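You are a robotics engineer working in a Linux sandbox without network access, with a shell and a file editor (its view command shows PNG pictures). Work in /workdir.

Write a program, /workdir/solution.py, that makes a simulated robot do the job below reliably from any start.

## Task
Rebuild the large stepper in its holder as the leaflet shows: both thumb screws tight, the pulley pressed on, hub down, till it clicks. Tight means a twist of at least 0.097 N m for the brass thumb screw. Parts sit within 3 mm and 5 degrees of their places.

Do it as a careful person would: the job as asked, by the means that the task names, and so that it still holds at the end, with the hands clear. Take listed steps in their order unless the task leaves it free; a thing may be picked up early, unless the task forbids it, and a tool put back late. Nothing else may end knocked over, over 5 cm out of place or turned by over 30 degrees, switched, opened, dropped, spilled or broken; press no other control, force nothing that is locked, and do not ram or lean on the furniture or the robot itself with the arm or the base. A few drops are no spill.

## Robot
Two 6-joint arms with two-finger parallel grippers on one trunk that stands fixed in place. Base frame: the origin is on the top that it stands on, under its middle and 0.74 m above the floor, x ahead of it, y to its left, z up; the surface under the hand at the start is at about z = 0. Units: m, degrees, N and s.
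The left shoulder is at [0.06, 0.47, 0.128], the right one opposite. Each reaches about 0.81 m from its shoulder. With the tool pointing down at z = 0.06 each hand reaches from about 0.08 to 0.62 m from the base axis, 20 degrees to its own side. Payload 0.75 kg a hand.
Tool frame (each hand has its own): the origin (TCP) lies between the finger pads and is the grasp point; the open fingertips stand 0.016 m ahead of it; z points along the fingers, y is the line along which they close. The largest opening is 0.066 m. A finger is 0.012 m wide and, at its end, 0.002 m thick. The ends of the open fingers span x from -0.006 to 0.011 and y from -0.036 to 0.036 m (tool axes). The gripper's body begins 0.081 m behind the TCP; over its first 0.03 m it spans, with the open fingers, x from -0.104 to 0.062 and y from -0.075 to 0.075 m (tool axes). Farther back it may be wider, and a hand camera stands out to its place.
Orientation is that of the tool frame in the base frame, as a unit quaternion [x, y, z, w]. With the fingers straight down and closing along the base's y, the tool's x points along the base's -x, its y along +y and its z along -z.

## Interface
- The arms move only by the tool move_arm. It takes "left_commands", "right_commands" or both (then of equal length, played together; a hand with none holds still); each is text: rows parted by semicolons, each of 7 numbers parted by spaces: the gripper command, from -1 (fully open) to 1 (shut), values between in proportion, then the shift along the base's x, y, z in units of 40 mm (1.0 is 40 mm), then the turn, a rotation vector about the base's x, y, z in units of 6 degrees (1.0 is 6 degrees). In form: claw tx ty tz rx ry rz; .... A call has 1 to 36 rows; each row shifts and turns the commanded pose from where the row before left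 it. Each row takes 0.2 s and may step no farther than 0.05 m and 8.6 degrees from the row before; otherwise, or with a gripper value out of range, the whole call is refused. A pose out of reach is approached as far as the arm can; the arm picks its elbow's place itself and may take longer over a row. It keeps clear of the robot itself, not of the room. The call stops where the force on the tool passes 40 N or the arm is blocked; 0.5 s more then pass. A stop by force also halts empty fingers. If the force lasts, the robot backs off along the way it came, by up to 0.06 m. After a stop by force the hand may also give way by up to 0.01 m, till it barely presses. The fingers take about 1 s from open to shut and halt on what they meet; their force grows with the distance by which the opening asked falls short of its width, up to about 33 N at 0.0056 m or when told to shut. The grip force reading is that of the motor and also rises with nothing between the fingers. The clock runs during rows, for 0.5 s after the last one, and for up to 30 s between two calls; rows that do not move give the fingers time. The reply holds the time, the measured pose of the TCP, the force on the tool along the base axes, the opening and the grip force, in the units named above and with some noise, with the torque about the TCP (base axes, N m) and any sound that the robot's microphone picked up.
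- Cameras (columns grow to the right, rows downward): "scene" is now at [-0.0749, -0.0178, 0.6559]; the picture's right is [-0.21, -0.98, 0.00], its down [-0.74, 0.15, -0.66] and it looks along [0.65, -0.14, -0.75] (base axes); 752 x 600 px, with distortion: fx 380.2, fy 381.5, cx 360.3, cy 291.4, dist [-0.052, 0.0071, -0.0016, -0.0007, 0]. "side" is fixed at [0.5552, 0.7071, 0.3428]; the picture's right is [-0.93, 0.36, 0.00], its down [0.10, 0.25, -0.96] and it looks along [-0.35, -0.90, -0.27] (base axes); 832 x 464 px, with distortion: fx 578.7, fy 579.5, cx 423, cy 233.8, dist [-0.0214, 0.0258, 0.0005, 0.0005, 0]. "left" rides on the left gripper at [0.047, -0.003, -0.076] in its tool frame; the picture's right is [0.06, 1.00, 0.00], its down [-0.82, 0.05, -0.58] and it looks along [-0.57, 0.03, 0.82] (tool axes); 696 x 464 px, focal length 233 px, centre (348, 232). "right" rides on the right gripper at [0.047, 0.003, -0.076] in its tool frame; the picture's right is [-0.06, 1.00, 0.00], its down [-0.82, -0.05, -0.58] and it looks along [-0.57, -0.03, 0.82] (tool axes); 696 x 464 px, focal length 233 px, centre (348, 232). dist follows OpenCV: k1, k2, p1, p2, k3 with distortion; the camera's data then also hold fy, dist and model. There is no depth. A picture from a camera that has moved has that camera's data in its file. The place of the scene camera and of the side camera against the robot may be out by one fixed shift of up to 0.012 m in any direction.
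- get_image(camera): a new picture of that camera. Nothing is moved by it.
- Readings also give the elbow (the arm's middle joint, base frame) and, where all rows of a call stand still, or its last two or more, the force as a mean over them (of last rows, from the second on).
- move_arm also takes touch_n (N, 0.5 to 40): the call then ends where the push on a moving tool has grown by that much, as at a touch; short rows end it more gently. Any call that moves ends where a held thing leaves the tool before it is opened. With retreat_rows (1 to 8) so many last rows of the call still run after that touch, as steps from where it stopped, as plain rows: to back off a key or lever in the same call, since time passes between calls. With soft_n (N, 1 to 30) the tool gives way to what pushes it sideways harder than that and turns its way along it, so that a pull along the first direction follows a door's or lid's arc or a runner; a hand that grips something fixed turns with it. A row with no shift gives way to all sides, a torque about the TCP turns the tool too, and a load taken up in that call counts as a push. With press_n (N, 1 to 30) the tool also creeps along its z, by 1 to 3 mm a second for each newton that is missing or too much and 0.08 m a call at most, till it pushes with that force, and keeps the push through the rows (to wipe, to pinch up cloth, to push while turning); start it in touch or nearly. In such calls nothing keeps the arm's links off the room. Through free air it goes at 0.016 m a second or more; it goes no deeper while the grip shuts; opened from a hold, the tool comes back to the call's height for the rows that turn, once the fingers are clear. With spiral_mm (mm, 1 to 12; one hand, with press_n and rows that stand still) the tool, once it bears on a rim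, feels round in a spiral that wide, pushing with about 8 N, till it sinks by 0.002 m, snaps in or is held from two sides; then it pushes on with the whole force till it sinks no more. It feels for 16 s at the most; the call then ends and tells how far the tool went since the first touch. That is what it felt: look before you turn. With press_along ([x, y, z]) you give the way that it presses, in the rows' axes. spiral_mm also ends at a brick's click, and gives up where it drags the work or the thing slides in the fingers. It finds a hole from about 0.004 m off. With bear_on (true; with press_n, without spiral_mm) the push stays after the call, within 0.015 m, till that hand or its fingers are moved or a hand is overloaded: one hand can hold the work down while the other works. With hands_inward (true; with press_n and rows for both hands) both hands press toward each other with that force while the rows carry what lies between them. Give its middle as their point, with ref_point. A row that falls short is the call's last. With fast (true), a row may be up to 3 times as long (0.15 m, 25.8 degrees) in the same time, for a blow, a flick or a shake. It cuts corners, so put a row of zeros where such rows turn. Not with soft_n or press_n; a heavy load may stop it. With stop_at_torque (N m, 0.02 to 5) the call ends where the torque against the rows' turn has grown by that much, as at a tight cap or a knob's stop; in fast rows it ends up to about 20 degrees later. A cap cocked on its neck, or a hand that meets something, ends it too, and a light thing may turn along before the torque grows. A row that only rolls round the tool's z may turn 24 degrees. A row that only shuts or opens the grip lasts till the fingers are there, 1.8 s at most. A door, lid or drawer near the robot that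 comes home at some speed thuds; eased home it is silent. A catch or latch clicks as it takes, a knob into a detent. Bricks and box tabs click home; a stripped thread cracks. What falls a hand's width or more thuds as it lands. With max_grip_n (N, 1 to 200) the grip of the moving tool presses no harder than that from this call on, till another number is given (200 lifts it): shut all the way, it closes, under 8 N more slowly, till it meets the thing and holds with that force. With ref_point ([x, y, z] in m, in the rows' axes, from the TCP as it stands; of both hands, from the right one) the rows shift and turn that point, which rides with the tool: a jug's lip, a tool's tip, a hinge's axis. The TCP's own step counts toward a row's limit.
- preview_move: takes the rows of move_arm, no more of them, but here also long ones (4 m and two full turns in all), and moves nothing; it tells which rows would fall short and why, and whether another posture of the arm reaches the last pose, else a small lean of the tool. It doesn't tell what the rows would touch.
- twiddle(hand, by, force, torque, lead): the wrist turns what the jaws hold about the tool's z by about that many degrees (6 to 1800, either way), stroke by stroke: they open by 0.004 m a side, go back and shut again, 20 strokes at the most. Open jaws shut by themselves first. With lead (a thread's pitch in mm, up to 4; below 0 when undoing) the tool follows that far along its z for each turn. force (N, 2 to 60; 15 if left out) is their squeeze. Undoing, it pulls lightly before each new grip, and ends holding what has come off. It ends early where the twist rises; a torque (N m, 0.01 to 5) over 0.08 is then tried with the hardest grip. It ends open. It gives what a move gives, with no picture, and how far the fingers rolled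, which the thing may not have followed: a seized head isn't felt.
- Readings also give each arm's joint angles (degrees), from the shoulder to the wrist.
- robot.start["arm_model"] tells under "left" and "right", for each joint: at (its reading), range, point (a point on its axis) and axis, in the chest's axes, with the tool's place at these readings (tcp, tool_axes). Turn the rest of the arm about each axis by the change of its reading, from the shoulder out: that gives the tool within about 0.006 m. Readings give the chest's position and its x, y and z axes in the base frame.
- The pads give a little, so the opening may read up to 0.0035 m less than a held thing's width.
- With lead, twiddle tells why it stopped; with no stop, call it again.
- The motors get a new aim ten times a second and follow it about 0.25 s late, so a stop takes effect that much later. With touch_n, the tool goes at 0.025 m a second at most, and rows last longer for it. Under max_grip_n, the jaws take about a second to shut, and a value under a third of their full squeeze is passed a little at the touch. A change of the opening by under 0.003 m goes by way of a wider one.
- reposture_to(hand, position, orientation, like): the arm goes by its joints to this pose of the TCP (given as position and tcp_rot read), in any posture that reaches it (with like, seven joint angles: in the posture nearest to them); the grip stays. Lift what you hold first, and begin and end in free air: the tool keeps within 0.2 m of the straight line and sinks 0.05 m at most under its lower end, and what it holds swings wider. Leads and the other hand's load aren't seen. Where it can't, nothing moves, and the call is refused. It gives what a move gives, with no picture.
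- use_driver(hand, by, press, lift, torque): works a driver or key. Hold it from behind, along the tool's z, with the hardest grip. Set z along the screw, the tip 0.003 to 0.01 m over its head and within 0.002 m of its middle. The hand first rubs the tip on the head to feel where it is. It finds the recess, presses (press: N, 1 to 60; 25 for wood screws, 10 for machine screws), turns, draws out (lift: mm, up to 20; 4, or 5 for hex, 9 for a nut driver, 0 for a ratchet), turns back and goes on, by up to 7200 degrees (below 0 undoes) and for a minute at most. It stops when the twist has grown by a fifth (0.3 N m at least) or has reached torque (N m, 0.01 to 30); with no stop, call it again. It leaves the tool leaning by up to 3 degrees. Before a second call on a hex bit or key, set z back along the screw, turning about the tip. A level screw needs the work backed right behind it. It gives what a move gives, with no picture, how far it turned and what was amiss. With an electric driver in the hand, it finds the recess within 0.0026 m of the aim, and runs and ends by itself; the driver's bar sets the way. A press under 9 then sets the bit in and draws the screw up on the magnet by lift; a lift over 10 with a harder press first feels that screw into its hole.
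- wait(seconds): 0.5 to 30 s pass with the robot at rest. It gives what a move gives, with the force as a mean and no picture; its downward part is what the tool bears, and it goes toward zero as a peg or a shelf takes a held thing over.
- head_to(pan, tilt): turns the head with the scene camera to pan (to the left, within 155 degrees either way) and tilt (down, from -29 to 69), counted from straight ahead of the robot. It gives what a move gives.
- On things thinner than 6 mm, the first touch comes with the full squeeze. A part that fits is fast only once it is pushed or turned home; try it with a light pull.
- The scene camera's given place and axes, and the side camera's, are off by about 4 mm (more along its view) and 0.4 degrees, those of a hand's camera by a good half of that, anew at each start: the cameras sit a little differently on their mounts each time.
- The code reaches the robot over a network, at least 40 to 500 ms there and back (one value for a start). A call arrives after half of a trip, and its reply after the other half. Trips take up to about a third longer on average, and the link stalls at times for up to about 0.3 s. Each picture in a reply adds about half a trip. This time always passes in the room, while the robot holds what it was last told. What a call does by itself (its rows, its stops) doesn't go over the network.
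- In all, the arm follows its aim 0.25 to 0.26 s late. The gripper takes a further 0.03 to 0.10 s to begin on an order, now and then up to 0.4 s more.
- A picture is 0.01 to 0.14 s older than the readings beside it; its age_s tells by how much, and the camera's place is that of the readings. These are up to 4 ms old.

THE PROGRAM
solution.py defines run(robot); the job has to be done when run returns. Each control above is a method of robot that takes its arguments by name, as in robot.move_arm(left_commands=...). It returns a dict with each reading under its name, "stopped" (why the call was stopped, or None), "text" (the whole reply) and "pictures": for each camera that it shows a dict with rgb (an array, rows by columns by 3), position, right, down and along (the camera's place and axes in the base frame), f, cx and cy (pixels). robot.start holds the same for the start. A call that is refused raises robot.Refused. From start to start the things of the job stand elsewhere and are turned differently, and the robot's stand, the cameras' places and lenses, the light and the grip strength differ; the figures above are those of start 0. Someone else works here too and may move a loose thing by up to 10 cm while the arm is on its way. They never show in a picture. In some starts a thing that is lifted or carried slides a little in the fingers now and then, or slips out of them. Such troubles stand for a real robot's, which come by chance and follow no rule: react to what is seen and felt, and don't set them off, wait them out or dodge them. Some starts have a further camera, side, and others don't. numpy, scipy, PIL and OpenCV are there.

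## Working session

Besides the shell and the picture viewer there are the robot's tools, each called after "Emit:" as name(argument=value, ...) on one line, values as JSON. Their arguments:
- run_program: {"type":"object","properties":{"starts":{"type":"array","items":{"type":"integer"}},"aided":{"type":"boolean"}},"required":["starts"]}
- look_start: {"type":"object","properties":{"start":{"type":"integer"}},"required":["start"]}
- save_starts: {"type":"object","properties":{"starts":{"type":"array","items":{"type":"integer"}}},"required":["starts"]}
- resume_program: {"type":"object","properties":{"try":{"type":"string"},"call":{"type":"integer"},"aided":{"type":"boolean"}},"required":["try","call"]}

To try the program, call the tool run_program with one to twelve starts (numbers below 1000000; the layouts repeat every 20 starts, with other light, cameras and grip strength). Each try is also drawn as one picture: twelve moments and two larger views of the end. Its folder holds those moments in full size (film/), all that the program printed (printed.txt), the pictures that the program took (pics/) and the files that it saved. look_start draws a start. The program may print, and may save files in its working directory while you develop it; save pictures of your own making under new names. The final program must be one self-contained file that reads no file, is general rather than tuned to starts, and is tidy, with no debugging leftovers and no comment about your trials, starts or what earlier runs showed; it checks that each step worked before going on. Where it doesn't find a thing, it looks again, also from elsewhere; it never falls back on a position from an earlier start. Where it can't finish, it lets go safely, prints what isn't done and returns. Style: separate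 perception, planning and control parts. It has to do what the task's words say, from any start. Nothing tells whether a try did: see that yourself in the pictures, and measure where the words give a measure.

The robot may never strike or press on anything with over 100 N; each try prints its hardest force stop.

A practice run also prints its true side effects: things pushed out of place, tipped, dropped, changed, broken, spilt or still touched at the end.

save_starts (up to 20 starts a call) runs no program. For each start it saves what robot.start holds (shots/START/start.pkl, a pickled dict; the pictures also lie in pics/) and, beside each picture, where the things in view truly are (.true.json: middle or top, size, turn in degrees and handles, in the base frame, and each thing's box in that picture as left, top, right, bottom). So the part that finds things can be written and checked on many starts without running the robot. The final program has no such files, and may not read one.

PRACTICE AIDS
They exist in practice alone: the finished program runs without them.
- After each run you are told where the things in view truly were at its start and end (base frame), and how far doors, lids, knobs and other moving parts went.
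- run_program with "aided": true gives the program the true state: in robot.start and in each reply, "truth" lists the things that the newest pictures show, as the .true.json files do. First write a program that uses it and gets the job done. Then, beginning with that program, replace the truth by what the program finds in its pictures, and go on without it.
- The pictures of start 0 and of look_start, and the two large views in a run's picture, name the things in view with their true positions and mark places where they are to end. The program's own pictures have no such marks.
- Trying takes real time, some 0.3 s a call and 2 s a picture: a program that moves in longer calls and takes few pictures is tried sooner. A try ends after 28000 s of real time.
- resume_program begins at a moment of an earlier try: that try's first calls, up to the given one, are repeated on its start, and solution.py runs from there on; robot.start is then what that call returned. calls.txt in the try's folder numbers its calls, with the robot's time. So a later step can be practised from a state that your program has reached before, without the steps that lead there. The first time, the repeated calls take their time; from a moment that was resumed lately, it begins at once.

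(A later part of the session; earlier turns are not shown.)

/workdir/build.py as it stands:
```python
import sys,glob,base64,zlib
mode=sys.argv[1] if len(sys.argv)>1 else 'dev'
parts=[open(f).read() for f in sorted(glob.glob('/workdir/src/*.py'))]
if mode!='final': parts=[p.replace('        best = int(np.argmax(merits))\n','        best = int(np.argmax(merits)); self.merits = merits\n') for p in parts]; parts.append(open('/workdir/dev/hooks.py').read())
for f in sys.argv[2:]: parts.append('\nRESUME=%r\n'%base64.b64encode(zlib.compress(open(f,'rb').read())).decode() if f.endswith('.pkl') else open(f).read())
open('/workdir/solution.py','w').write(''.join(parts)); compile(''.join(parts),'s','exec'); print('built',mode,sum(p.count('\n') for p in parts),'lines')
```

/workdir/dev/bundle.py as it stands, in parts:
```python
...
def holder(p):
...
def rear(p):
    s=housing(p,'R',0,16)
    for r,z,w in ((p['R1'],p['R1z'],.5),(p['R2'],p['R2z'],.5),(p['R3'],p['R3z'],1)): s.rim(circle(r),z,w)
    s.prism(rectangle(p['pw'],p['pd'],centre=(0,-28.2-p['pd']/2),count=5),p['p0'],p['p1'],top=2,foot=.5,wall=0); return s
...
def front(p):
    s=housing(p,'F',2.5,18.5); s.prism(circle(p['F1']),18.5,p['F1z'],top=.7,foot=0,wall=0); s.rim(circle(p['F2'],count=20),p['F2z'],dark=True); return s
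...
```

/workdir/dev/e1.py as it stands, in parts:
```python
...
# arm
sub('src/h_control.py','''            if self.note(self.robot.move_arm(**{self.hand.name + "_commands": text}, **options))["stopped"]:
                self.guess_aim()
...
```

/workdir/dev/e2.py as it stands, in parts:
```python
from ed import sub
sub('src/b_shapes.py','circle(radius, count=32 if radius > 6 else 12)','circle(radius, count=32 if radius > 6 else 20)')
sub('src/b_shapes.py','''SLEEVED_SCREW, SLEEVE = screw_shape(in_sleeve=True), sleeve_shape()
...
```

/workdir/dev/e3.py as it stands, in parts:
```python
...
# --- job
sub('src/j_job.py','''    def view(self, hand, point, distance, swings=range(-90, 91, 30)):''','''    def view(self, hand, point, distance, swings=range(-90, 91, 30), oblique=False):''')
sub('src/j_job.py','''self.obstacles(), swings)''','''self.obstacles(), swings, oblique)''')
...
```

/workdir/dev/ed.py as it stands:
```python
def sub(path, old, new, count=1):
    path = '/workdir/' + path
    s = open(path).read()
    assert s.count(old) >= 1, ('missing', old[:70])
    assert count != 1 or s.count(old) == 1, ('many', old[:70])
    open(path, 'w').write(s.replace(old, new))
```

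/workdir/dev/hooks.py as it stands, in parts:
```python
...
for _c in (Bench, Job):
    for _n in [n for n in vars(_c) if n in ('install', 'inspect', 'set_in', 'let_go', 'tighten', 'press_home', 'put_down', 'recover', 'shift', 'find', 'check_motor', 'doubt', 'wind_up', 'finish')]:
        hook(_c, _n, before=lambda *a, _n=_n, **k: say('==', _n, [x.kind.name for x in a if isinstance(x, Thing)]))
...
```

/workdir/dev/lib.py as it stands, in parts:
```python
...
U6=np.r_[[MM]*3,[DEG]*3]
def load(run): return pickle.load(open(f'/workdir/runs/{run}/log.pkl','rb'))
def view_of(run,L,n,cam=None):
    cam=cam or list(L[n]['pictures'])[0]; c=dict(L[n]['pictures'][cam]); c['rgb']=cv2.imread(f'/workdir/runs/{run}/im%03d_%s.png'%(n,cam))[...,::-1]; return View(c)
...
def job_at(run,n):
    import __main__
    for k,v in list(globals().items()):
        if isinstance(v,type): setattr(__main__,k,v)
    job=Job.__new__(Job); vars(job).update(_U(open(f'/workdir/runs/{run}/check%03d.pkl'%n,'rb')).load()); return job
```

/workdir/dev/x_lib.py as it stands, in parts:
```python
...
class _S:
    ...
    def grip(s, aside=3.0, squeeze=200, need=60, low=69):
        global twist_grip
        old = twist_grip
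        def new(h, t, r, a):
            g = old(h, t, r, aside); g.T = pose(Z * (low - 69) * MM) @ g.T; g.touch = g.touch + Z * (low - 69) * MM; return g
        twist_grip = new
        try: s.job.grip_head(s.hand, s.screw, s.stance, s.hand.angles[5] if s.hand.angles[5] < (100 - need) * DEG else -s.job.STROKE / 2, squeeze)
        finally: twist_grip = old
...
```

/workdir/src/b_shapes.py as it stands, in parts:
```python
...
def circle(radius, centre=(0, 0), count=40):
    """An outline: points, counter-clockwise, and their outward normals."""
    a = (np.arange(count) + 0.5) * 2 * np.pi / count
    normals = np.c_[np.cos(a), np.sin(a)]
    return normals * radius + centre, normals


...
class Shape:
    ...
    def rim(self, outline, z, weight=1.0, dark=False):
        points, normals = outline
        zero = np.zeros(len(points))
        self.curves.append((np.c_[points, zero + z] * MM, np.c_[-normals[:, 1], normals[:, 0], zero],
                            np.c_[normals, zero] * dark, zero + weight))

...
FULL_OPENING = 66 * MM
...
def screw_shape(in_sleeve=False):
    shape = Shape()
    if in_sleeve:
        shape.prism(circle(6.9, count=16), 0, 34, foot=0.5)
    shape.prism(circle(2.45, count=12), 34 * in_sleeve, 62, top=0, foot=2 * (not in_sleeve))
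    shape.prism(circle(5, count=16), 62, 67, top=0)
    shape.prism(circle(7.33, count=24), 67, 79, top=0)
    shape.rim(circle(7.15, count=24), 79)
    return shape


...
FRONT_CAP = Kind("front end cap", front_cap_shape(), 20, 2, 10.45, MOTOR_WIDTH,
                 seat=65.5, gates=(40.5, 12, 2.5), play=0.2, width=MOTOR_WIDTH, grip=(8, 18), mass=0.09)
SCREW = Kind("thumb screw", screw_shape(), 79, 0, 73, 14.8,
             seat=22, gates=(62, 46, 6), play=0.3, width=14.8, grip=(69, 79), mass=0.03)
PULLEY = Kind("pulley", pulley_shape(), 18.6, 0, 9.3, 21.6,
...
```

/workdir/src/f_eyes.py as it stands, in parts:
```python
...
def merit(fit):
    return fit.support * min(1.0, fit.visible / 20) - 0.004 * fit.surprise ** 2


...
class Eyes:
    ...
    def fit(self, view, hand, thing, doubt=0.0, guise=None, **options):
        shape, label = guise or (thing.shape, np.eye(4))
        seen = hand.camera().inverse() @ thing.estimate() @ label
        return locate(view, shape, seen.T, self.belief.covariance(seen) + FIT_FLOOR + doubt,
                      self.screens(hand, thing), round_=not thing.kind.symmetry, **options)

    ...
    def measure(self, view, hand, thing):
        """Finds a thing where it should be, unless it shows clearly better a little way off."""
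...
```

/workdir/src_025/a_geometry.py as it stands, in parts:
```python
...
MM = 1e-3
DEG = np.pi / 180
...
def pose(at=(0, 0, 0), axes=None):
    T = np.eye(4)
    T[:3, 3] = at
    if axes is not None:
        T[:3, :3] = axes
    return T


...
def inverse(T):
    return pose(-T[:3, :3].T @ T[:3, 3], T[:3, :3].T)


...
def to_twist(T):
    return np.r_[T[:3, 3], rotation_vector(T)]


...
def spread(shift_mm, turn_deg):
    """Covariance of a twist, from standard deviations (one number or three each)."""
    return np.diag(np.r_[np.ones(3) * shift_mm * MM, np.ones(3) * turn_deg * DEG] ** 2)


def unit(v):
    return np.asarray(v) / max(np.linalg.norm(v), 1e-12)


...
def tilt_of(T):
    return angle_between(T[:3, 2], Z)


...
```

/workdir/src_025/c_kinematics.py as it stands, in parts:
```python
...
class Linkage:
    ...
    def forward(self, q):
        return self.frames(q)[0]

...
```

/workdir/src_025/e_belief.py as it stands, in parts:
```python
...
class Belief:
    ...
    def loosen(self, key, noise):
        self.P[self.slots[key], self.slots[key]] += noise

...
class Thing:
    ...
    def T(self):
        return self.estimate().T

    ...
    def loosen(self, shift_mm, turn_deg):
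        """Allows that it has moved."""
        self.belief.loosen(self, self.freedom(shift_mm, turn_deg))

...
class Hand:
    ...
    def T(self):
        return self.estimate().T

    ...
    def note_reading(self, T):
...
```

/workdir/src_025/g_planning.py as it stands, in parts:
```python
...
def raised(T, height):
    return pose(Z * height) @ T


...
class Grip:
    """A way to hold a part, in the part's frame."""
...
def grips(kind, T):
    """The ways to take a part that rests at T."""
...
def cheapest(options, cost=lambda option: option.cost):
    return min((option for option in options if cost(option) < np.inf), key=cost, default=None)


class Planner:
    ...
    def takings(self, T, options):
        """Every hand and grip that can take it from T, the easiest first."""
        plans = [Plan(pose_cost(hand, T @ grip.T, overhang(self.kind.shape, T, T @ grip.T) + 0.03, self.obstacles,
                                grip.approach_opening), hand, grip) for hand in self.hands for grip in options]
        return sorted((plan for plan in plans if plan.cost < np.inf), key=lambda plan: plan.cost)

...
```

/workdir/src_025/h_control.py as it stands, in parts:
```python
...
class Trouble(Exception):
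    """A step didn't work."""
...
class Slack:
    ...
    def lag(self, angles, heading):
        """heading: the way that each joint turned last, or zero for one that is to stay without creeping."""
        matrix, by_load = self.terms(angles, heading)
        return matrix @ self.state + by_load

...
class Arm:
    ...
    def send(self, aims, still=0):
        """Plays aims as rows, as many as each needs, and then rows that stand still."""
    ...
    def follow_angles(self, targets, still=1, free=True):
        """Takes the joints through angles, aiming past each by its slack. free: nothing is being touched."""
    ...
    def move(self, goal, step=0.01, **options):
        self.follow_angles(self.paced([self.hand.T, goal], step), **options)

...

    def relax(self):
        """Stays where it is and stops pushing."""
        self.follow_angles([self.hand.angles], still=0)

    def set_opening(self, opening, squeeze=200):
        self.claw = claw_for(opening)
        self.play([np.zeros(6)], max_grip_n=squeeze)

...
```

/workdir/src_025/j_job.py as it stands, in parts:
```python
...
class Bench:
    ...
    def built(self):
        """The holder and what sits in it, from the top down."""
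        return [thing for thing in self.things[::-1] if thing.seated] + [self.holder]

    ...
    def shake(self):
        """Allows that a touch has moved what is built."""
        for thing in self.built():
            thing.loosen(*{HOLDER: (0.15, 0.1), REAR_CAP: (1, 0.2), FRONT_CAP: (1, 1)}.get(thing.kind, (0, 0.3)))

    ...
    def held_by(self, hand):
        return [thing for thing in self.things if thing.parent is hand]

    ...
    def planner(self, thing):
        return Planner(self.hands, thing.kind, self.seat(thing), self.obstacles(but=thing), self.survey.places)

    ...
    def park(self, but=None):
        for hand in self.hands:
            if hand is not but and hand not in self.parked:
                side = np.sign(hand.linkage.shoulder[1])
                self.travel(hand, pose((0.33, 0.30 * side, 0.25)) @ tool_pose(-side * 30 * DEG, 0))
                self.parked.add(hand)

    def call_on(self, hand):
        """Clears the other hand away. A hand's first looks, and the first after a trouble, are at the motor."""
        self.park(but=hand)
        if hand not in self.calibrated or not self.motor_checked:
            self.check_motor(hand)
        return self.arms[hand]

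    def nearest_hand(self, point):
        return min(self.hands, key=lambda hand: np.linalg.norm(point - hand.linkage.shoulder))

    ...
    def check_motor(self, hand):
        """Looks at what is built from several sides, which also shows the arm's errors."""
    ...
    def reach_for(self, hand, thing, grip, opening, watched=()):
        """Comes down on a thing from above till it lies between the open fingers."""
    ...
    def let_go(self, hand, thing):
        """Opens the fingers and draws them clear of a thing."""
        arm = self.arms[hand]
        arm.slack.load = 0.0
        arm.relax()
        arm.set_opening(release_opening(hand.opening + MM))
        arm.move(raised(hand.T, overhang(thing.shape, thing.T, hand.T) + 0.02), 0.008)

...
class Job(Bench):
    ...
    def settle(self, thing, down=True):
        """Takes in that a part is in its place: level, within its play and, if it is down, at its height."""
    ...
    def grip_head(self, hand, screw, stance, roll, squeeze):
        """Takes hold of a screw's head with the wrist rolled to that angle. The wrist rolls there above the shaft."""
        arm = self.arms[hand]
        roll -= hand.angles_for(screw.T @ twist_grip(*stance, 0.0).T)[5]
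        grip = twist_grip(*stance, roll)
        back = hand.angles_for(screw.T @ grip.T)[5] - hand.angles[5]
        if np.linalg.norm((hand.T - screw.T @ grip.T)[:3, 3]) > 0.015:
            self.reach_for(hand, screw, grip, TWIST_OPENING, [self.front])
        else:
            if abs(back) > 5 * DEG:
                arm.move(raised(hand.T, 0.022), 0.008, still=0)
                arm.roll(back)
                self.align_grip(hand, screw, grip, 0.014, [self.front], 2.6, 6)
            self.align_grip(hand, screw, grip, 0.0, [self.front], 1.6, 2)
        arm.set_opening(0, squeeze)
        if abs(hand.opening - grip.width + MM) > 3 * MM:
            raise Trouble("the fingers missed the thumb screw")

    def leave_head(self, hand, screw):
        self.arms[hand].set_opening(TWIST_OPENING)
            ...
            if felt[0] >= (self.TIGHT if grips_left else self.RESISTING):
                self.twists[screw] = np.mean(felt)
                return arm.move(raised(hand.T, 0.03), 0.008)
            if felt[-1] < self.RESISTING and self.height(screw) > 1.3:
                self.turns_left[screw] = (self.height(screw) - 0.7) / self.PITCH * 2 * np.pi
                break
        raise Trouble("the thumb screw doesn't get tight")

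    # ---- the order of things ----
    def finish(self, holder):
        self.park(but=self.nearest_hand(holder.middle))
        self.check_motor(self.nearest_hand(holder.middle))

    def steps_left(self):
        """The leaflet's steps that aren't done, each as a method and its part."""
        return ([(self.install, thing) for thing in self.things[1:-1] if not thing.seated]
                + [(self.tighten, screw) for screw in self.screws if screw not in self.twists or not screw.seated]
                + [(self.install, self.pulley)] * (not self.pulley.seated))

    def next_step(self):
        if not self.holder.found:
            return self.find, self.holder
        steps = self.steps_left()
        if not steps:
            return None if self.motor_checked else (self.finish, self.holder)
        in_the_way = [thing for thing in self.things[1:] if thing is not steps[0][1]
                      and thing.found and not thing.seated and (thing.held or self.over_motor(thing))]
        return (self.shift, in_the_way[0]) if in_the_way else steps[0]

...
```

```bash
cd /workdir && cat src/d_edges.py
```

```text
# =============================================================================
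# Perception, part 1: fitting a shape's edges to a picture
# =============================================================================
class View:
    """A picture as a pinhole camera would take it. `place` is the camera's pose as given."""

    def __init__(self, picture):
        rgb = np.asarray(picture["rgb"])
        self.focal = float(picture["f"])
        self.centre = np.array([picture["cx"], picture["cy"]], float) - 0.5
        if picture.get("dist") is not None:
            rgb = self._undistorted(rgb, picture)
        axes = np.array([picture["right"], picture["down"], picture["along"]]).T
        self.place = pose(picture["position"], Rotation.from_matrix(axes).as_matrix())
        self.rgb = rgb.astype(np.float32)
        grey = self.rgb.mean(axis=2)
        red, green, blue = np.moveaxis(self.rgb, 2, 0)
        colour = [cv2.GaussianBlur(c, (0, 0), 0.9) for c in ((red - blue) * 0.9, (green - (red + blue) / 2) * 0.9)]
        self.tones = np.dstack([cv2.GaussianBlur(grey, (0, 0), 0.6), *colour])
        grain = np.median(np.abs(cv2.Sobel(self.tones[..., 0], cv2.CV_32F, 1, 0) / 8))
        self.faint = 1.2 + 2.0 * grain      # the slope of an edge that counts for half
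        self.size = np.array(grey.shape[::-1])

    def _undistorted(self, rgb, picture):
        given = np.array([[self.focal, 0, self.centre[0]], [0, picture.get("fy", self.focal), self.centre[1]], [0, 0, 1]])
        wanted = given.copy()
        wanted[1, 1] = self.focal
        maps = cv2.initUndistortRectifyMap(given, np.array(picture["dist"], float), None, wanted,
                                           rgb.shape[1::-1], cv2.CV_32FC1)
        return cv2.remap(rgb, *maps, cv2.INTER_CUBIC, borderMode=cv2.BORDER_REPLICATE)

    def project(self, points):
        """Pixels of points given in the camera's frame."""
        points = np.asarray(points)
        return points[..., :2] / np.maximum(points[..., 2:], 1e-3) * self.focal + self.centre

    def ray(self, pixel):
        return unit(np.r_[(np.asarray(pixel) - self.centre) / self.focal, 1])

    def holds(self, pixels, border=3):
        return ((pixels > border) & (pixels < self.size - 1 - border)).all(axis=-1)

    def sample(self, image, pixels):
        pixels = pixels.astype(np.float32)
        return cv2.remap(image, pixels[..., 0], pixels[..., 1], cv2.INTER_LINEAR, borderMode=cv2.BORDER_REPLICATE)


@dataclass
class Trace:
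    """The visible edges of a shape, drawn into a picture."""
    edges: Edges
    pixels: np.ndarray
    normals: np.ndarray     # across the edge, in the picture
    motion: np.ndarray      # pixels moved per twist of the shape, N x 2 x 6
    weights: np.ndarray
    dark: np.ndarray        # true where the picture must get brighter along the normal
    index: np.ndarray


def trace(view, shape, T, screens=()):
    """Draws a shape with pose T in the camera's frame; screens are (shape, pose, margin) that may hide it."""
    eye = inverse(T)[:3, 3]
    edges = shape.edges(eye)
    points = carry(T, edges.points)
    keep = (edges.weights > 0) & (points[:, 2] > 0.02) & view.holds(view.project(points))
    keep[keep] = ~shape.hides(edges.points[keep], eye, -0.25 * MM)
    for screen, place, margin in screens:
        back = inverse(place)
        keep[keep] = ~screen.hides(carry(back, points[keep]), back[:3, 3], margin)
    edges, points = edges[keep], points[keep]
    lens = np.zeros((len(points), 2, 3))
    lens[:, 0, 0] = lens[:, 1, 1] = 1
    lens[:, :, 2] = -points[:, :2] / points[:, 2:]
    lens = lens * (view.focal / points[:, 2, None, None]) @ T[:3, :3]
    along = np.einsum("nij,nj->ni", lens, edges.tangents)
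    stretch = np.linalg.norm(along, axis=1) + 1e-9
    normals = np.c_[along[:, 1], -along[:, 0]] / stretch[:, None]
    side = (np.einsum("nij,nj->ni", lens, edges.outward) * normals).sum(axis=1)
    normals[side < 0] *= -1
    motion = np.concatenate([lens, np.cross(edges.points[:, None], lens)], axis=2)
    pixels = view.project(points)
    weights = edges.weights * np.clip(2.5 * stretch * points[:, 2] / view.focal, 0, 1)
    return Trace(edges, pixels, normals, motion, weights * distinctness(pixels, normals, edges.curve),
                 side != 0, np.flatnonzero(keep))


def distinctness(pixels, normals, curve):
    """Lowers the weight of points that crowd each other or lie next to another, parallel edge."""
    result = np.ones(len(pixels))
    if len(pixels) < 2:
        return result
    i, j = cKDTree(pixels).query_pairs(6.0, output_type="ndarray").T
    gap = pixels[j] - pixels[i]
    rival = ((curve[i] != curve[j]) & (np.abs((normals[i] * normals[j]).sum(axis=1)) > 0.9)
             & (np.abs((gap * normals[i]).sum(axis=1)) < 2.2))
    result[np.r_[i[rival], j[rival]]] = 0.25
    crowd = np.clip(1 - np.linalg.norm(gap, axis=1) / 3, 0, 1) * (curve[i] == curve[j])
    return result / (1 + np.bincount(np.r_[i, j], np.r_[crowd, crowd], len(pixels)))


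def edge_candidates(view, drawn, reach, count=4):
    """The strongest steps of tone across each edge point: their offsets (px) and how sure each is."""
    offsets = np.arange(-reach - 1.0, reach + 1.01, 0.5)
    across = drawn.pixels[:, None] + offsets[None, :, None] * drawn.normals[:, None]
    sideways = drawn.normals[:, None, ::-1] * [1, -1]
    profile = sum(view.sample(view.tones, across + s * sideways) for s in (-1.0, 0.0, 1.0)) / 3
    slope = profile[:, 2:] - profile[:, :-2]
    strength = np.linalg.norm(slope, axis=2)
    strength[drawn.dark] = np.maximum(slope[drawn.dark, :, 0], 0)
    before, here, after = strength[:, :-2], strength[:, 1:-1], strength[:, 2:]
    peak = (here > before) & (here >= after)
    found = offsets[2:-2] + 0.25 * (after - before) / np.maximum(2 * here - before - after, 1e-6) * peak
    sure = peak * here ** 2 / (here ** 2 + view.faint ** 2)
    sure *= np.sqrt(here / np.maximum(here.max(axis=1, keepdims=True), 1e-6))
    best = np.argsort(-sure, axis=1)[:, :count]
    return np.take_along_axis(found, best, 1), np.take_along_axis(sure, best, 1)


@dataclass
class Fit:
    """A shape's pose in the camera's frame, and how well the picture bears it out."""
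    T: np.ndarray
    covariance: np.ndarray      # of a twist in the shape's frame, the prior included
    information: np.ndarray     # the picture's part alone
    support: float              # the share of the visible edges that the picture shows
    visible: float              # the weight of the visible edges
    surprise: float             # distance from the prior, in standard deviations
    pull: np.ndarray = field(default=None, repr=False)      # information times the picture's own offset from T


EDGE_NOISE = 0.8    # px; more than the scatter, since neighbouring points err alike


def fit_edges(view, shape, prior, covariance, start=None, screens=(), reaches=(8, 4, 2.5)):
    """Refines a pose, from start, against the picture and a Gaussian prior."""
    T = prior if start is None else start
    stiffness = np.linalg.inv(covariance)
    information, pull, support, visible = np.zeros((6, 6)), np.zeros(6), 0.0, 0.0
    for reach in reaches:
        drawn = trace(view, shape, T, screens)
        if len(drawn.pixels) < 6:
            support = visible = 0.0
            break
        found, sure = edge_candidates(view, drawn, reach)
        J = np.einsum("ni,nij->nj", drawn.normals, drawn.motion)
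        towards_prior = to_twist(inverse(T) @ prior)
        step = np.zeros(6)
        for width in np.geomspace(reach / 2, reach / 5, 7):
            closeness = sure * np.exp(-0.5 * ((found - (J @ step)[:, None]) / width) ** 2)
            share = closeness / (closeness.sum(axis=1, keepdims=True) + 0.25)
            weights = drawn.weights[:, None] * share / max(EDGE_NOISE, width) ** 2
            information = J.T @ (J * weights.sum(axis=1)[:, None])
            pull = J.T @ (weights * found).sum(axis=1)
            step = np.linalg.solve(information + stiffness, pull + stiffness @ towards_prior)
        T = T @ from_twist(step)
        pull = pull - information @ step
        miss = found - (J @ step)[:, None]
        visible = drawn.weights.sum()
        support = drawn.weights @ (np.sqrt(sure) * np.exp(-0.5 * (miss / 0.7) ** 2)).max(axis=1) / visible
    offset = to_twist(inverse(prior) @ T)
    return Fit(T, np.linalg.inv(information + stiffness), information, support, visible,
               np.sqrt(offset @ stiffness @ offset), pull)


def slope_maps(view):
    """How sure an edge is at each pixel, for eight directions of its normal: any edge, and dark to bright."""
    if not hasattr(view, "slopes"):
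        gx, gy = (cv2.Sobel(view.tones, cv2.CV_32F, *order) / 8 for order in ((1, 0), (0, 1)))
        xx, xy, yy = ((a * b).sum(axis=2) for a, b in ((gx, gx), (gx, gy), (gy, gy)))
        scale = xx + yy + np.float32(2 * view.faint) ** 2
        plain, rising = [], []
        for a in np.arange(8) * np.pi / 8:
            c, s = np.float32(np.cos(a)), np.float32(np.sin(a))
            power = c * c * xx + 2 * c * s * xy + s * s * yy
            plain.append(cv2.GaussianBlur((2 * power - xx - yy) / scale, (0, 0), 0.8))
            rising.append(cv2.GaussianBlur((c * gx[..., 0] + s * gy[..., 0]) / np.sqrt(scale), (0, 0), 0.8))
        view.slopes = np.stack(plain + rising)
    return view.slopes


def search_shifts(view, shape, T, reach, screens=(), step_px=2.0):
    """Slides a shape across the line of sight by up to reach (m). Gives the best score and pose."""
    drawn = trace(view, shape, T, screens)
    if drawn.weights.sum() < 6:
        return 0.0, T
    chosen = np.flatnonzero(drawn.weights > 0.1)
    chosen = chosen[::len(chosen) // 160 + 1]
    sight = unit(T[:3, :3].T @ T[:3, 3])
    first = unit(np.cross(sight, Y if abs(sight[1]) < 0.9 else X))
    basis = np.array([first, np.cross(sight, first)])
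    step = max(step_px * max(T[2, 3], 0.06) / view.focal, reach / 60)
    ticks = np.arange(-int(reach / step), int(reach / step) + 1) * step
    grid = np.stack(np.meshgrid(ticks, ticks), axis=-1).reshape(-1, 2)
    shifts = grid[np.linalg.norm(grid, axis=1) <= reach + 1e-9] @ basis
    spots = drawn.pixels[chosen, :, None] + drawn.motion[chosen, :, :3] @ shifts.T
    u, v = (np.clip(spots[:, k] + 0.5, 0, view.size[k] - 1).astype(np.int32) for k in (0, 1))
    direction = np.round(np.arctan2(*drawn.normals[chosen].T[::-1]) / (np.pi / 8)).astype(int) % 16
    dark = drawn.dark[chosen]
    values = slope_maps(view)[(direction % 8 + 8 * dark)[:, None], v, u]
    weights = drawn.weights[chosen]
    scores = (weights * np.where(dark & (direction >= 8), -1, 1)) @ values / weights.sum()
    best = int(np.argmax(scores))
    return float(scores[best]), T @ pose(shifts[best])
```

```bash
cd /workdir/dev && python - <<'E'
from ed import sub
sub('src/b_shapes.py','circle(2.45, count=12)','circle(2.43, count=12)')
sub('src/b_shapes.py','circle(7.33, count=24)','circle(7.27, count=24)')
sub('src/b_shapes.py','circle(7.15, count=24)','circle(7.1, count=24)')
sub('src/b_shapes.py','''screw_shape(), 79, 0, 73, 14.8,
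             seat=22, gates=(62, 46, 6), play=0.3, width=14.8,''','''screw_shape(), 79, 0, 73, 14.6,
             seat=22, gates=(62, 46, 6), play=0.3, width=14.6,''')
sub('src/h_control.py','''    def relax(self):
        """Stays where it is and stops pushing."""
        self.follow_angles([self.hand.angles], still=0)
''','''    def relax(self, sink=0.0):
        """Aims at where it is, or that much lower, so that it neither pushes nor creeps."""
        angles = self.hand.angles
        self.send([raised(self.linkage.forward(angles + self.slack.lag(angles, np.zeros(6))), -sink)])
''')
sub('src/j_job.py','''            raise Trouble("the fingers missed the thumb screw")
''','''            raise Trouble("the fingers missed the thumb screw")
        arm.relax(sink=1 * MM)
''')
E
python bias.py screw
cat > /tmp/a.py <<'E'
import sys; sys.path.insert(0,'/workdir/dev')
from lib import *
run='025_start608'; L,D=load(run)
for order in ('up','front'):
  job=job_at(run,290)
  for t in job.things: t.shape=t.kind.shape
  hand=job.hands[0]
  job.belief.loosen(job.rear, spread((1,1,1.5),(3,3,0)))
  for n in (292,294,296):
    v=view_of(run,L,n); hand.opening=L[n]['left_opening']; hand.note_reading(v.place@inverse(hand.given_mount))
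    b=job.built()[::-1]
    if order=='front': b=[job.holder,job.front]+[t for t in b if t not in (job.holder,job.front)]
    r=[(t.kind.name[:5],job.eyes.measure(v,hand,t), round(merit(job.eyes.fit(v,hand,t)),2)) for t in b]
    print(order,n,r,to_twist(inverse(job.seat(job.rear))@job.rear.T)/U6)
E
python /tmp/a.py
```

```text
thumb screw    n 61 depth bias +0.45 (0.5%) along-resid sd 0.62 z +0.81±0.51 side -0.22±0.41 sup 0.838Traceback (most recent call last):
  File "/tmp/a.py", line 10, in <module>
    v=view_of(run,L,n); hand.opening=L[n]['left_opening']; hand.note_reading(v.place@inverse(hand.given_mount))
                                     ~~~~^^^^^^^^^^^^^^^^
KeyError: 'left_opening'
```

```bash
cd /workdir/dev && sed -i "s/hand.opening=L\[n\]\['left_opening'\]/hand.opening=L[n-1]['left_opening']/" /tmp/a.py && python /tmp/a.py
```

```text
up 292 [('holde', True, np.float64(0.81)), ('rear ', True, np.float64(0.71)), ('stato', True, np.float64(0.74)), ('rotor', True, np.float64(0.72)), ('front', True, np.float64(0.86)), ('thumb', True, np.float64(0.84)), ('thumb', True, np.float64(0.84))] [-0.2  -0.92  2.11 -0.77 -3.2  -0.57]
up 294 [('holde', True, np.float64(0.83)), ('rear ', True, np.float64(0.71)), ('stato', True, np.float64(0.87)), ('rotor', True, np.float64(0.62)), ('front', True, np.float64(0.83)), ('thumb', True, np.float64(0.89)), ('thumb', True, np.float64(0.89))] [ 0.57 -0.57  1.99 -0.56 -3.81 -0.1 ]
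up 296 [('holde', True, np.float64(0.86)), ('rear ', True, np.float64(0.82)), ('stato', True, np.float64(0.66)), ('rotor', True, np.float64(0.69)), ('front', True, np.float64(0.77)), ('thumb', True, np.float64(0.89)), ('thumb', True, np.float64(0.71))] [ 0.89 -0.59  2.17 -0.65 -4.09 -0.19]
front 292 [('holde', True, np.float64(0.81)), ('front', True, np.float64(0.87)), ('rear ', True, np.float64(0.62)), ('stato', True, np.float64(0.86)), ('rotor', True, np.float64(0.71)), ('thumb', True, np.float64(0.85)), ('thumb', True, np.float64(0.82))] [-0.33 -0.14  2.24 -0.29 -3.11 -0.49]
front 294 [('holde', True, np.float64(0.83)), ('front', True, np.float64(0.82)), ('rear ', True, np.float64(0.67)), ('stato', True, np.float64(0.88)), ('rotor', True, np.float64(0.62)), ('thumb', True, np.float64(0.89)), ('thumb', True, np.float64(0.9))] [ 0.33 -0.41  2.07 -0.51 -3.62 -0.08]
front 296 [('holde', True, np.float64(0.86)), ('front', True, np.float64(0.76)), ('rear ', True, np.float64(0.79)), ('stato', True, np.float64(0.68)), ('rotor', True, np.float64(0.68)), ('thumb', True, np.float64(0.89)), ('thumb', True, np.float64(0.7))] [ 0.71 -0.45  2.26 -0.59 -3.94 -0.13]
```

```bash
cd /workdir/dev && python - <<'E'
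from ed import sub
sub('src/j_job.py','''    # ---- the order of things ----
    def finish(self, holder):
        self.park(but=self.nearest_hand(holder.middle))
        self.check_motor(self.nearest_hand(holder.middle))

    def steps_left(self):
        """The leaflet's steps that aren't done, each as a method and its part."""
        return ([(self.install, thing) for thing in self.things[1:-1] if not thing.seated]
''','''    # ---- the closed motor ----
    def leans(self):
        """Whether it has been rocked onto the rim of the holder's frame."""
        return self.front.seated and tilt_of(self.rear.T) > 2 * DEG

    def review(self, holder):
        """Checks it after a trouble and at the end."""
        hand = self.nearest_hand(holder.middle)
        self.park(but=hand)
        self.belief.loosen(self.rear, spread((1, 1, 1.5), (3, 3, 0)))
        self.check_motor(hand)
        if not self.leans():
            self.settle(self.rear)

    def straighten(self, front):
        """Takes it low down, reaching past the front cap, and slides its foot off the rim."""
        down = -Z * 30 * MM
        low_grips = [Grip(pose(down) @ grip.T, grip.touch + down, grip.width) for grip in grips(FRONT_CAP, front.T)]
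        plan = cheapest(plan for plan in self.planner(front).takings(front.T, low_grips) if not self.held_by(plan.hand))
        if plan is None:
            raise Trouble("no hand can straighten the motor")
        hand, arm = plan.hand, self.call_on(plan.hand)
        self.reach_for(hand, front, plan.grip, FULL_OPENING, [self.stator])
        arm.set_opening(0, 10)
        low_side = unit(front.T[:3, 2] * [1, 1, 0])
        arm.move(pose((5 * low_side - 3 * Z) * MM) @ hand.T, 0.002, free=False)
        self.let_go(hand, front)
        self.shake()
        self.motor_checked = False

    # ---- the order of things ----
    def steps_left(self):
        """The steps that aren't done, in the leaflet's order, each as a method and its part."""
        return ([(self.straighten, self.front)] * bool(self.leans())
                + [(self.install, thing) for thing in self.things[1:-1] if not thing.seated]
''')
sub('src/j_job.py','''        steps = self.steps_left()
        if not steps:
            return None if self.motor_checked else (self.finish, self.holder)
''','''        if self.front.seated and not self.motor_checked:
            return self.review, self.holder
        steps = self.steps_left()
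        if not steps:
            return None
''')
sub('dev/hooks.py',"'wind_up', 'finish')","'wind_up', 'review', 'straighten')")
E
cd .. && ls runs/025_start608/check* && python build.py dev runs/025_start608/check290.pkl
```

```text
runs/025_start608/check000.pkl
runs/025_start608/check004.pkl
runs/025_start608/check022.pkl
runs/025_start608/check027.pkl
runs/025_start608/check031.pkl
runs/025_start608/check056.pkl
runs/025_start608/check094.pkl
runs/025_start608/check098.pkl
runs/025_start608/check101.pkl
runs/025_start608/check135.pkl
runs/025_start608/check174.pkl
runs/025_start608/check203.pkl
runs/025_start608/check287.pkl
runs/025_start608/check290.pkl
runs/025_start608/check296.pkl
runs/025_start608/check299.pkl
runs/025_start608/check368.pkl
runs/025_start608/check372.pkl
runs/025_start608/check416.pkl
runs/025_start608/check498.pkl
runs/025_start608/check624.pkl
runs/025_start608/check650.pkl
runs/025_start608/check653.pkl
built dev 2510 lines
```

```bash
cd /workdir/dev && python - <<'E'
from ed import sub
sub('src/j_job.py','cheapest(plan for plan in self.planner(front).takings(front.T, low_grips) if not self.held_by(plan.hand))','cheapest(self.planner(front).takings(front.T, low_grips))')
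E
cd .. && python build.py dev runs/025_start608/check290.pkl && sed -n 288,293p runs/025_start608/calls.txt | cut -c1-150
```

```text
built dev 2510 lines
288 452.0 s move_arm
289 458.1 s move_arm
290 458.2 s get_image
291 462.5 s move_arm
292 462.6 s get_image
293 467.1 s move_arm
```

Emit:
resume_program(try="025_start608", call=290)

```text
start 608: the program ran to its end; ended at 880 s after 325 calls; force stops 0; side effects: none; picture: runs/026_start608/film.png
truly, at the start (base frame, m): motor holder middle [0.392, 0.042, 0.009], turned -86.0 degrees; rear end cap middle [0.228, 0.01, 0.009], turned -179.0 degrees; wound stator middle [0.421, 0.256, 0.029], turned -114.0 degrees; toothed rotor middle [0.324, -0.257, 0.043], turned 86.0 degrees; front end cap middle [0.473, -0.285, 0.01], turned 56.0 degrees; brass thumb screw middle [0.42, -0.182, 0.049], turned -90.0 degrees; brass thumb screw middle [0.36, -0.182, 0.049], turned -90.0 degrees; blue belt pulley middle [0.449, -0.099, 0.018], turned -133.0 degrees; large stepper parts board middle [0.34, 0.225, 0.005], turned -82.0 degrees; large stepper parts board middle [0.355, -0.13, 0.022], turned -90.0 degrees; large stepper leaflet middle [0.619, 0.091, 0.133], turned -94.0 degrees
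truly, at the end (base frame, m): motor holder middle [0.392, 0.042, 0.009], turned -86.0 degrees; rear end cap middle [0.389, 0.042, 0.021], turned -87.0 degrees; wound stator middle [0.392, 0.042, 0.048], turned -86.0 degrees; toothed rotor middle [0.392, 0.042, 0.064], turned 148.0 degrees; front end cap middle [0.393, 0.042, 0.076], turned -87.0 degrees; brass thumb screw middle [0.369, 0.062, 0.061], turned -61.0 degrees; brass thumb screw middle [0.415, 0.022, 0.061], turned -144.0 degrees; blue belt pulley middle [0.392, 0.042, 0.097], turned -119.0 degrees; large stepper parts board middle [0.34, 0.225, 0.005], turned -82.0 degrees; large stepper parts board middle [0.361, -0.129, 0.022], turned -90.0 degrees; orange t-shirt middle [0.353, 0.593, 0.048], its own corners (two of the hem, then the upper outer ends) [[0.447, 0.601, 0.008], [0.342, 0.573, 0.006], [0.433, 0.722, 0.016], [0.422, 0.533, 0.005]], the middle of its top edge [0.242, 0.625, 0.009], 12% lying open; large stepper leaflet middle [0.619, 0.091, 0.133], turned -94.0 degrees; white laundry basket middle [0.455, 0.615, 0.043], turned -90.0 degrees; green t-shirt middle [0.561, 0.621, 0.05], its own corners (two of the hem, then the upper outer ends) [[0.463, 0.664, 0.006], [0.495, 0.646, 0.005], [0.464, 0.581, 0.034], [0.465, 0.596, 0.008]], the middle of its top edge [0.62, 0.6, 0.082], 13% lying open
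Trouble: the pulley has left its place
Trouble: the stator has left its place
Trouble: the rear end cap has left its place
Trouble: no hand can take the stator
Trouble: no hand can take the stator
Trouble: no hand can take the stator
Trouble: no hand can take the stator
Trouble: no hand can take the stator
Trouble: no hand can take the stator
Trouble: no hand can take the stator
Trouble: no hand can take the stator
Trouble: no hand can take the stator
Trouble: no hand can take the stator
Not done: install the rear end cap.
Not done: install the stator.
Not done: install the rotor.
Not done: install the front end cap.
Not done: install the thumb screw.
Not done: install the thumb screw.
Not done: tighten the thumb screw.
Not done: tighten the thumb screw.
Not done: install the pulley.
END left 9 twists [0.105, 0.111] calls 326 robot 861 s real 938 s cpu 46 s
```

```bash
cd /workdir && f=runs/026_start608/trace.txt; grep -v "miss \|^.\{11\} move" $f | head -52 | cut -c1-190; echo ....; grep -n "== review\|TROUBLE" $f
```

```text
[  0  458] == review ['holder']
[  0  458] == check_motor []
[  2  463]    l holder        sup 0.81 vis  89 sur 1.7 ok  d[ 1.3 -0.6 -1.3 -0.1 -0.3  0.2]
[  2  463]    l rear end cap  sup 0.85 vis  18 sur 0.8 ok  d[-0.3 -0.6 -0.   1.6 -0.5 -0.1] seat[-0.9 -0.6 -0.1  1.5 -0.5 -0.3]
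[  2  463]    l stator        sup 0.80 vis  27 sur 1.0 ok  d[-0.1  0.1 -0.2 -0.1  1.3 -0.7] seat[-0.1  0.  -0.3 -0.1  1.3 -0.5]
[  2  463]    l rotor         sup 0.41 vis  21 sur 0.3 BAD d[-0.   0.1  0.2  0.2  0.   0. ] seat[ 0.   0.1 -0.   0.4  0.3 -0. ]
[  2  463]    l front end cap sup 0.73 vis 117 sur 8.2 meh d[-2.8  1.8  2.3 -2.1 -2.3 -0.2] seat[-2.7  2.   2.4 -2.  -2.3  0.4]
[  2  463]    l thumb screw   sup 0.84 vis  22 sur 0.4 ok  d[ 0.  -0.  -0.3 -0.  -0.1  0. ] seat[-0.3 -0.  -0.5  0.4  0.2  0. ]
[  2  463]    l thumb screw   sup 0.74 vis  28 sur 3.6 ok  d[-0.3  0.1 -1.1  0.5 -1.  -0.1] seat[-0.4  0.1  3.7  0.5 -1.  -0. ]
[  2  463] SETTLE rear end cap [-0.7 -0.7  1.8 -0.5 -1.7 -0.5]
[  2  463] == tighten ['thumb screw']
[  4  466]    l thumb screw   sup 0.71 vis  30 sur 0.9 ok  d[-0.9  0.  -0.1  0.  -0.1  0. ] seat[-1.2  0.  -0.2  0.4  0.2 -0. ]
[  4  466]    l front end cap sup 0.71 vis  94 sur 3.6 ok  d[-1.1 -0.1  2.5 -0.3 -0.2 -0.3] seat[-1.8  0.3  2.5 -0.2 -0.2  0.4]
[  6  467]    l thumb screw   sup 0.73 vis  31 sur 1.0 ok  d[ 0.5 -0.4  0.1  0.1 -0.2 -0. ] seat[ 0.2 -0.4 -0.2  0.5  0.1 -0. ]
[  6  467]    l front end cap sup 0.69 vis  81 sur 1.2 ok  d[-0.4  0.1  0.1 -0.  -0.1 -0.2] seat[-1.   0.4  0.2  0.  -0.2  0.4]
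[  8  469]    l thumb screw   sup 0.72 vis  30 sur 1.0 ok  d[ 0.3 -0.1  0.5  0.  -0.3  0. ] seat[ 0.1 -0.1  0.3  0.4  0.   0. ]
[  8  469]    l front end cap sup 0.66 vis  74 sur 1.4 ok  d[-0.3 -0.1  0.4 -0.1 -0.2 -0.2] seat[-1.   0.3  0.5 -0.  -0.3  0.4]
[ 11  472] ROLL 5 twist 0.163 lag [-0.16 -1.57 -0.13  0.25 -0.69  0.38] pos [408.   23.2 108. ] open 13.8 grip 20.2 F [-8.1 10.2 -0.2]
[ 12  473] ROLL 5 twist 0.140 lag [-0.12 -1.67  0.05  0.22 -0.81  0.31] pos [407.8  23.1 108.3] open 13.8 grip 20.6 F [-9.1 11.   0. ]
[ 13  474] ROLL 5 twist 0.157 lag [-0.06 -1.88  0.42  0.18 -0.98  0.24] pos [407.7  22.5 108.5] open 13.8 grip 19.9 F [-0.6  0.3 -0.2]
[ 14  475] ROLL 5 twist 0.098 lag [-0.05 -1.78  0.17  0.25 -0.62  0.36] pos [407.6  22.  108.4] open 13.5 grip 20.1 F [ 1.7 -3.3  2.8]
[ 15  476] ROLL 5 twist 0.180 lag [ 0.   -1.68 -0.01  0.11 -0.53  0.42] pos [407.3  22.3 108.5] open 13.5 grip 19.7 F [-4.5  2.6  0.1]
[ 16  476] ROLL 5 twist 0.224 lag [ 0.01 -1.75  0.12  0.17 -0.7   0.77] pos [407.   22.5 108.7] open 13.5 grip 20.1 F [-0.1 -1.7  0.3]
[ 17  478] FIRM [0.05, 0.03, 0.04, 0.07] free 0.101 height -0.1 tilt 4
[ 19  482] ROLL -224 twist -0.078 lag [-0.09 -1.32 -0.15 -0.23 -0.09 -0.49] pos [409.5  22.1 129.8] open 24.7 grip 0.0 F [ 4.6 -5.4  1.6]
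[ 21  483]    l thumb screw   sup 0.75 vis  31 sur 3.6 ok  d[-3.2 -0.3  2.8 -0.1 -0.2  0.9] seat[-3.4 -0.3  2.7  0.3  0.1  0. ]
[ 21  483]    l front end cap sup 0.66 vis  47 sur 3.4 ok  d[ 0.2  0.7 -2.   0.3 -0.9 -0.8] seat[-0.6  1.1 -2.   0.4 -0.9  0.6]
[ 23  485]    l thumb screw   sup 0.72 vis  30 sur 1.4 ok  d[-0.3 -0.4  0.6  0.  -0.1 -0. ] seat[-0.5 -0.5  2.6  0.4  0.1 -0. ]
[ 23  485]    l front end cap sup 0.61 vis  71 sur 2.2 ok  d[ 0.6  0.2 -0.1  0.  -0.7 -0.2] seat[-0.1  0.5 -0.   0.1 -0.8  0.6]
[ 25  486]    l thumb screw   sup 0.79 vis  31 sur 0.8 ok  d[-0.1 -0.1  0.4 -0.1 -0.1 -0. ] seat[-0.3 -0.2  2.6  0.4  0.1 -0. ]
[ 25  486]    l front end cap sup 0.67 vis  57 sur 1.9 ok  d[ 0.5  0.4  0.2 -0.  -0.3 -0.2] seat[-0.2  0.7  0.3  0.1 -0.4  0.4]
[ 28  490] ROLL 5 twist 0.133 lag [-0.19 -1.38 -0.35  0.27 -0.35  0.3 ] pos [407.   27.  109.3] open 13.5 grip 20.2 F [-5.6  5.7 -0.5]
[ 29  490] ROLL 5 twist 0.150 lag [-0.02 -1.45 -0.29  0.11 -0.23  0.5 ] pos [406.4  26.  109.1] open 13.5 grip 19.9 F [-1.5  1.1  0.6]
[ 30  491] ROLL 5 twist 0.209 lag [-0.05 -1.44 -0.32  0.22 -0.16  0.75] pos [406.3  26.  109.2] open 13.5 grip 20.2 F [-3.6  3.4  0.7]
[ 31  492] ROLL 5 twist 0.207 lag [-0.01 -1.4  -0.4   0.12 -0.07  0.68] pos [406.3  26.1 109.2] open 13.5 grip 20.6 F [ 0.1 -2.   0.4]
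[ 32  493] ROLL 5 twist 0.158 lag [-0.03 -1.35 -0.37  0.16 -0.32  0.54] pos [405.8  26.9 109.9] open 13.5 grip 20.2 F [-4.6  4.6 -0.1]
[ 33  494] FIRM [0.06, 0.09, 0.09] free 0.101 height 2.3 tilt 4
[ 35  495]    l thumb screw   sup 0.83 vis  32 sur 4.3 ok  d[ 3.3 -0.2 -3.5 -0.   0.  -1.1] seat[ 3.  -0.3 -1.2  0.4  0.3 -0. ]
[ 35  495]    l front end cap sup 0.71 vis  69 sur 2.6 ok  d[ 0.2 -0.5  0.9  0.1  0.5  1.8] seat[-0.4 -0.1  1.   0.2  0.4  1.3]
[ 37  497]    l thumb screw   sup 0.79 vis  32 sur 1.0 ok  d[ 0.3  0.1 -0.3  0.   0.1 -0. ] seat[ 0.   0.1 -0.2  0.4  0.3  0. ]
[ 37  497]    l front end cap sup 0.78 vis  61 sur 1.8 ok  d[-0.2  0.1  0.5  0.1  0.1  0.3] seat[-0.9  0.4  0.5  0.2  0.   1.2]
[ 40  500] ROLL 5 twist 0.227 lag [-0.11 -1.44 -0.18  0.19 -0.23  0.75] pos [408.8  24.4 109.1] open 14.0 grip 19.8 F [-3.4  4.  -2.2]
[ 41  500] ROLL 5 twist 0.181 lag [-0.16 -1.36 -0.35  0.3  -0.04  0.64] pos [409.2  24.2 109. ] open 14.3 grip 20.1 F [ 1.  -1.5  0.6]
[ 42  501] ROLL 5 twist 0.142 lag [-0.17 -1.33 -0.41  0.18 -0.    0.55] pos [409.6  24.2 109. ] open 14.0 grip 19.6 F [ 0.5 -1.2 -0.2]
[ 43  502] ROLL 5 twist 0.151 lag [-0.2  -1.59  0.08  0.16 -0.32  0.55] pos [410.2  24.  108.9] open 14.0 grip 19.8 F [ 1.  -1.3 -1.2]
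[ 44  503] ROLL 5 twist 0.211 lag [-0.19 -1.45 -0.13  0.04 -0.21  0.63] pos [410.4  24.2 109.2] open 14.0 grip 19.8 F [-4.7  6.2 -2.1]
[ 45  504] ROLL 5 twist 0.198 lag [-0.25 -1.31 -0.33  0.15 -0.11  0.58] pos [410.4  24.5 109.4] open 13.8 grip 20.3 F [-5.1  4.9 -1.4]
[ 46  504] ROLL 5 twist 0.225 lag [-0.29 -1.41 -0.13  0.12 -0.28  0.58] pos [410.8  24.5 109.5] open 14.0 grip 19.5 F [-2.4  2.7 -0.1]
[ 47  505] ROLL 5 twist 0.220 lag [-0.35 -1.31 -0.3   0.15 -0.03  0.63] pos [411.4  24.5 109.5] open 14.3 grip 20.0 F [ 3.2 -3.3  1.5]
[ 48  506] ROLL 5 twist 0.167 lag [-0.32 -1.39 -0.07 -0.03 -0.3   0.62] pos [411.5  24.8 110. ] open 14.0 grip 19.8 F [-3.4  4.1 -1.3]
[ 49  507] ROLL 5 twist 0.153 lag [-0.33 -1.39  0.06  0.05 -0.48  0.63] pos [411.3  24.8 110.6] open 14.0 grip 20.4 F [-2.   1.6 -2.9]
[ 50  508] ROLL 5 twist 0.147 lag [-0.31 -1.39  0.05 -0.05 -0.33  0.53] pos [411.7  24.4 110.6] open 13.8 grip 19.9 F [ 0.4  0.5 -0.1]
....
1:[  0  458] == review ['holder']
416:[282  780] == review ['holder']
452:[289  797] TROUBLE the pulley has left its place
476:[298  817] TROUBLE the stator has left its place
496:[307  837] TROUBLE the rear end cap has left its place
513:[314  853] TROUBLE no hand can take the stator
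521:[317  861] TROUBLE no hand can take the stator
525:[318  861] TROUBLE no hand can take the stator
529:[319  861] TROUBLE no hand can take the stator
533:[320  861] TROUBLE no hand can take the stator
537:[321  861] TROUBLE no hand can take the stator
541:[322  861] TROUBLE no hand can take the stator
545:[323  861] TROUBLE no hand can take the stator
549:[324  861] TROUBLE no hand can take the stator
553:[325  861] TROUBLE no hand can take the stator
```

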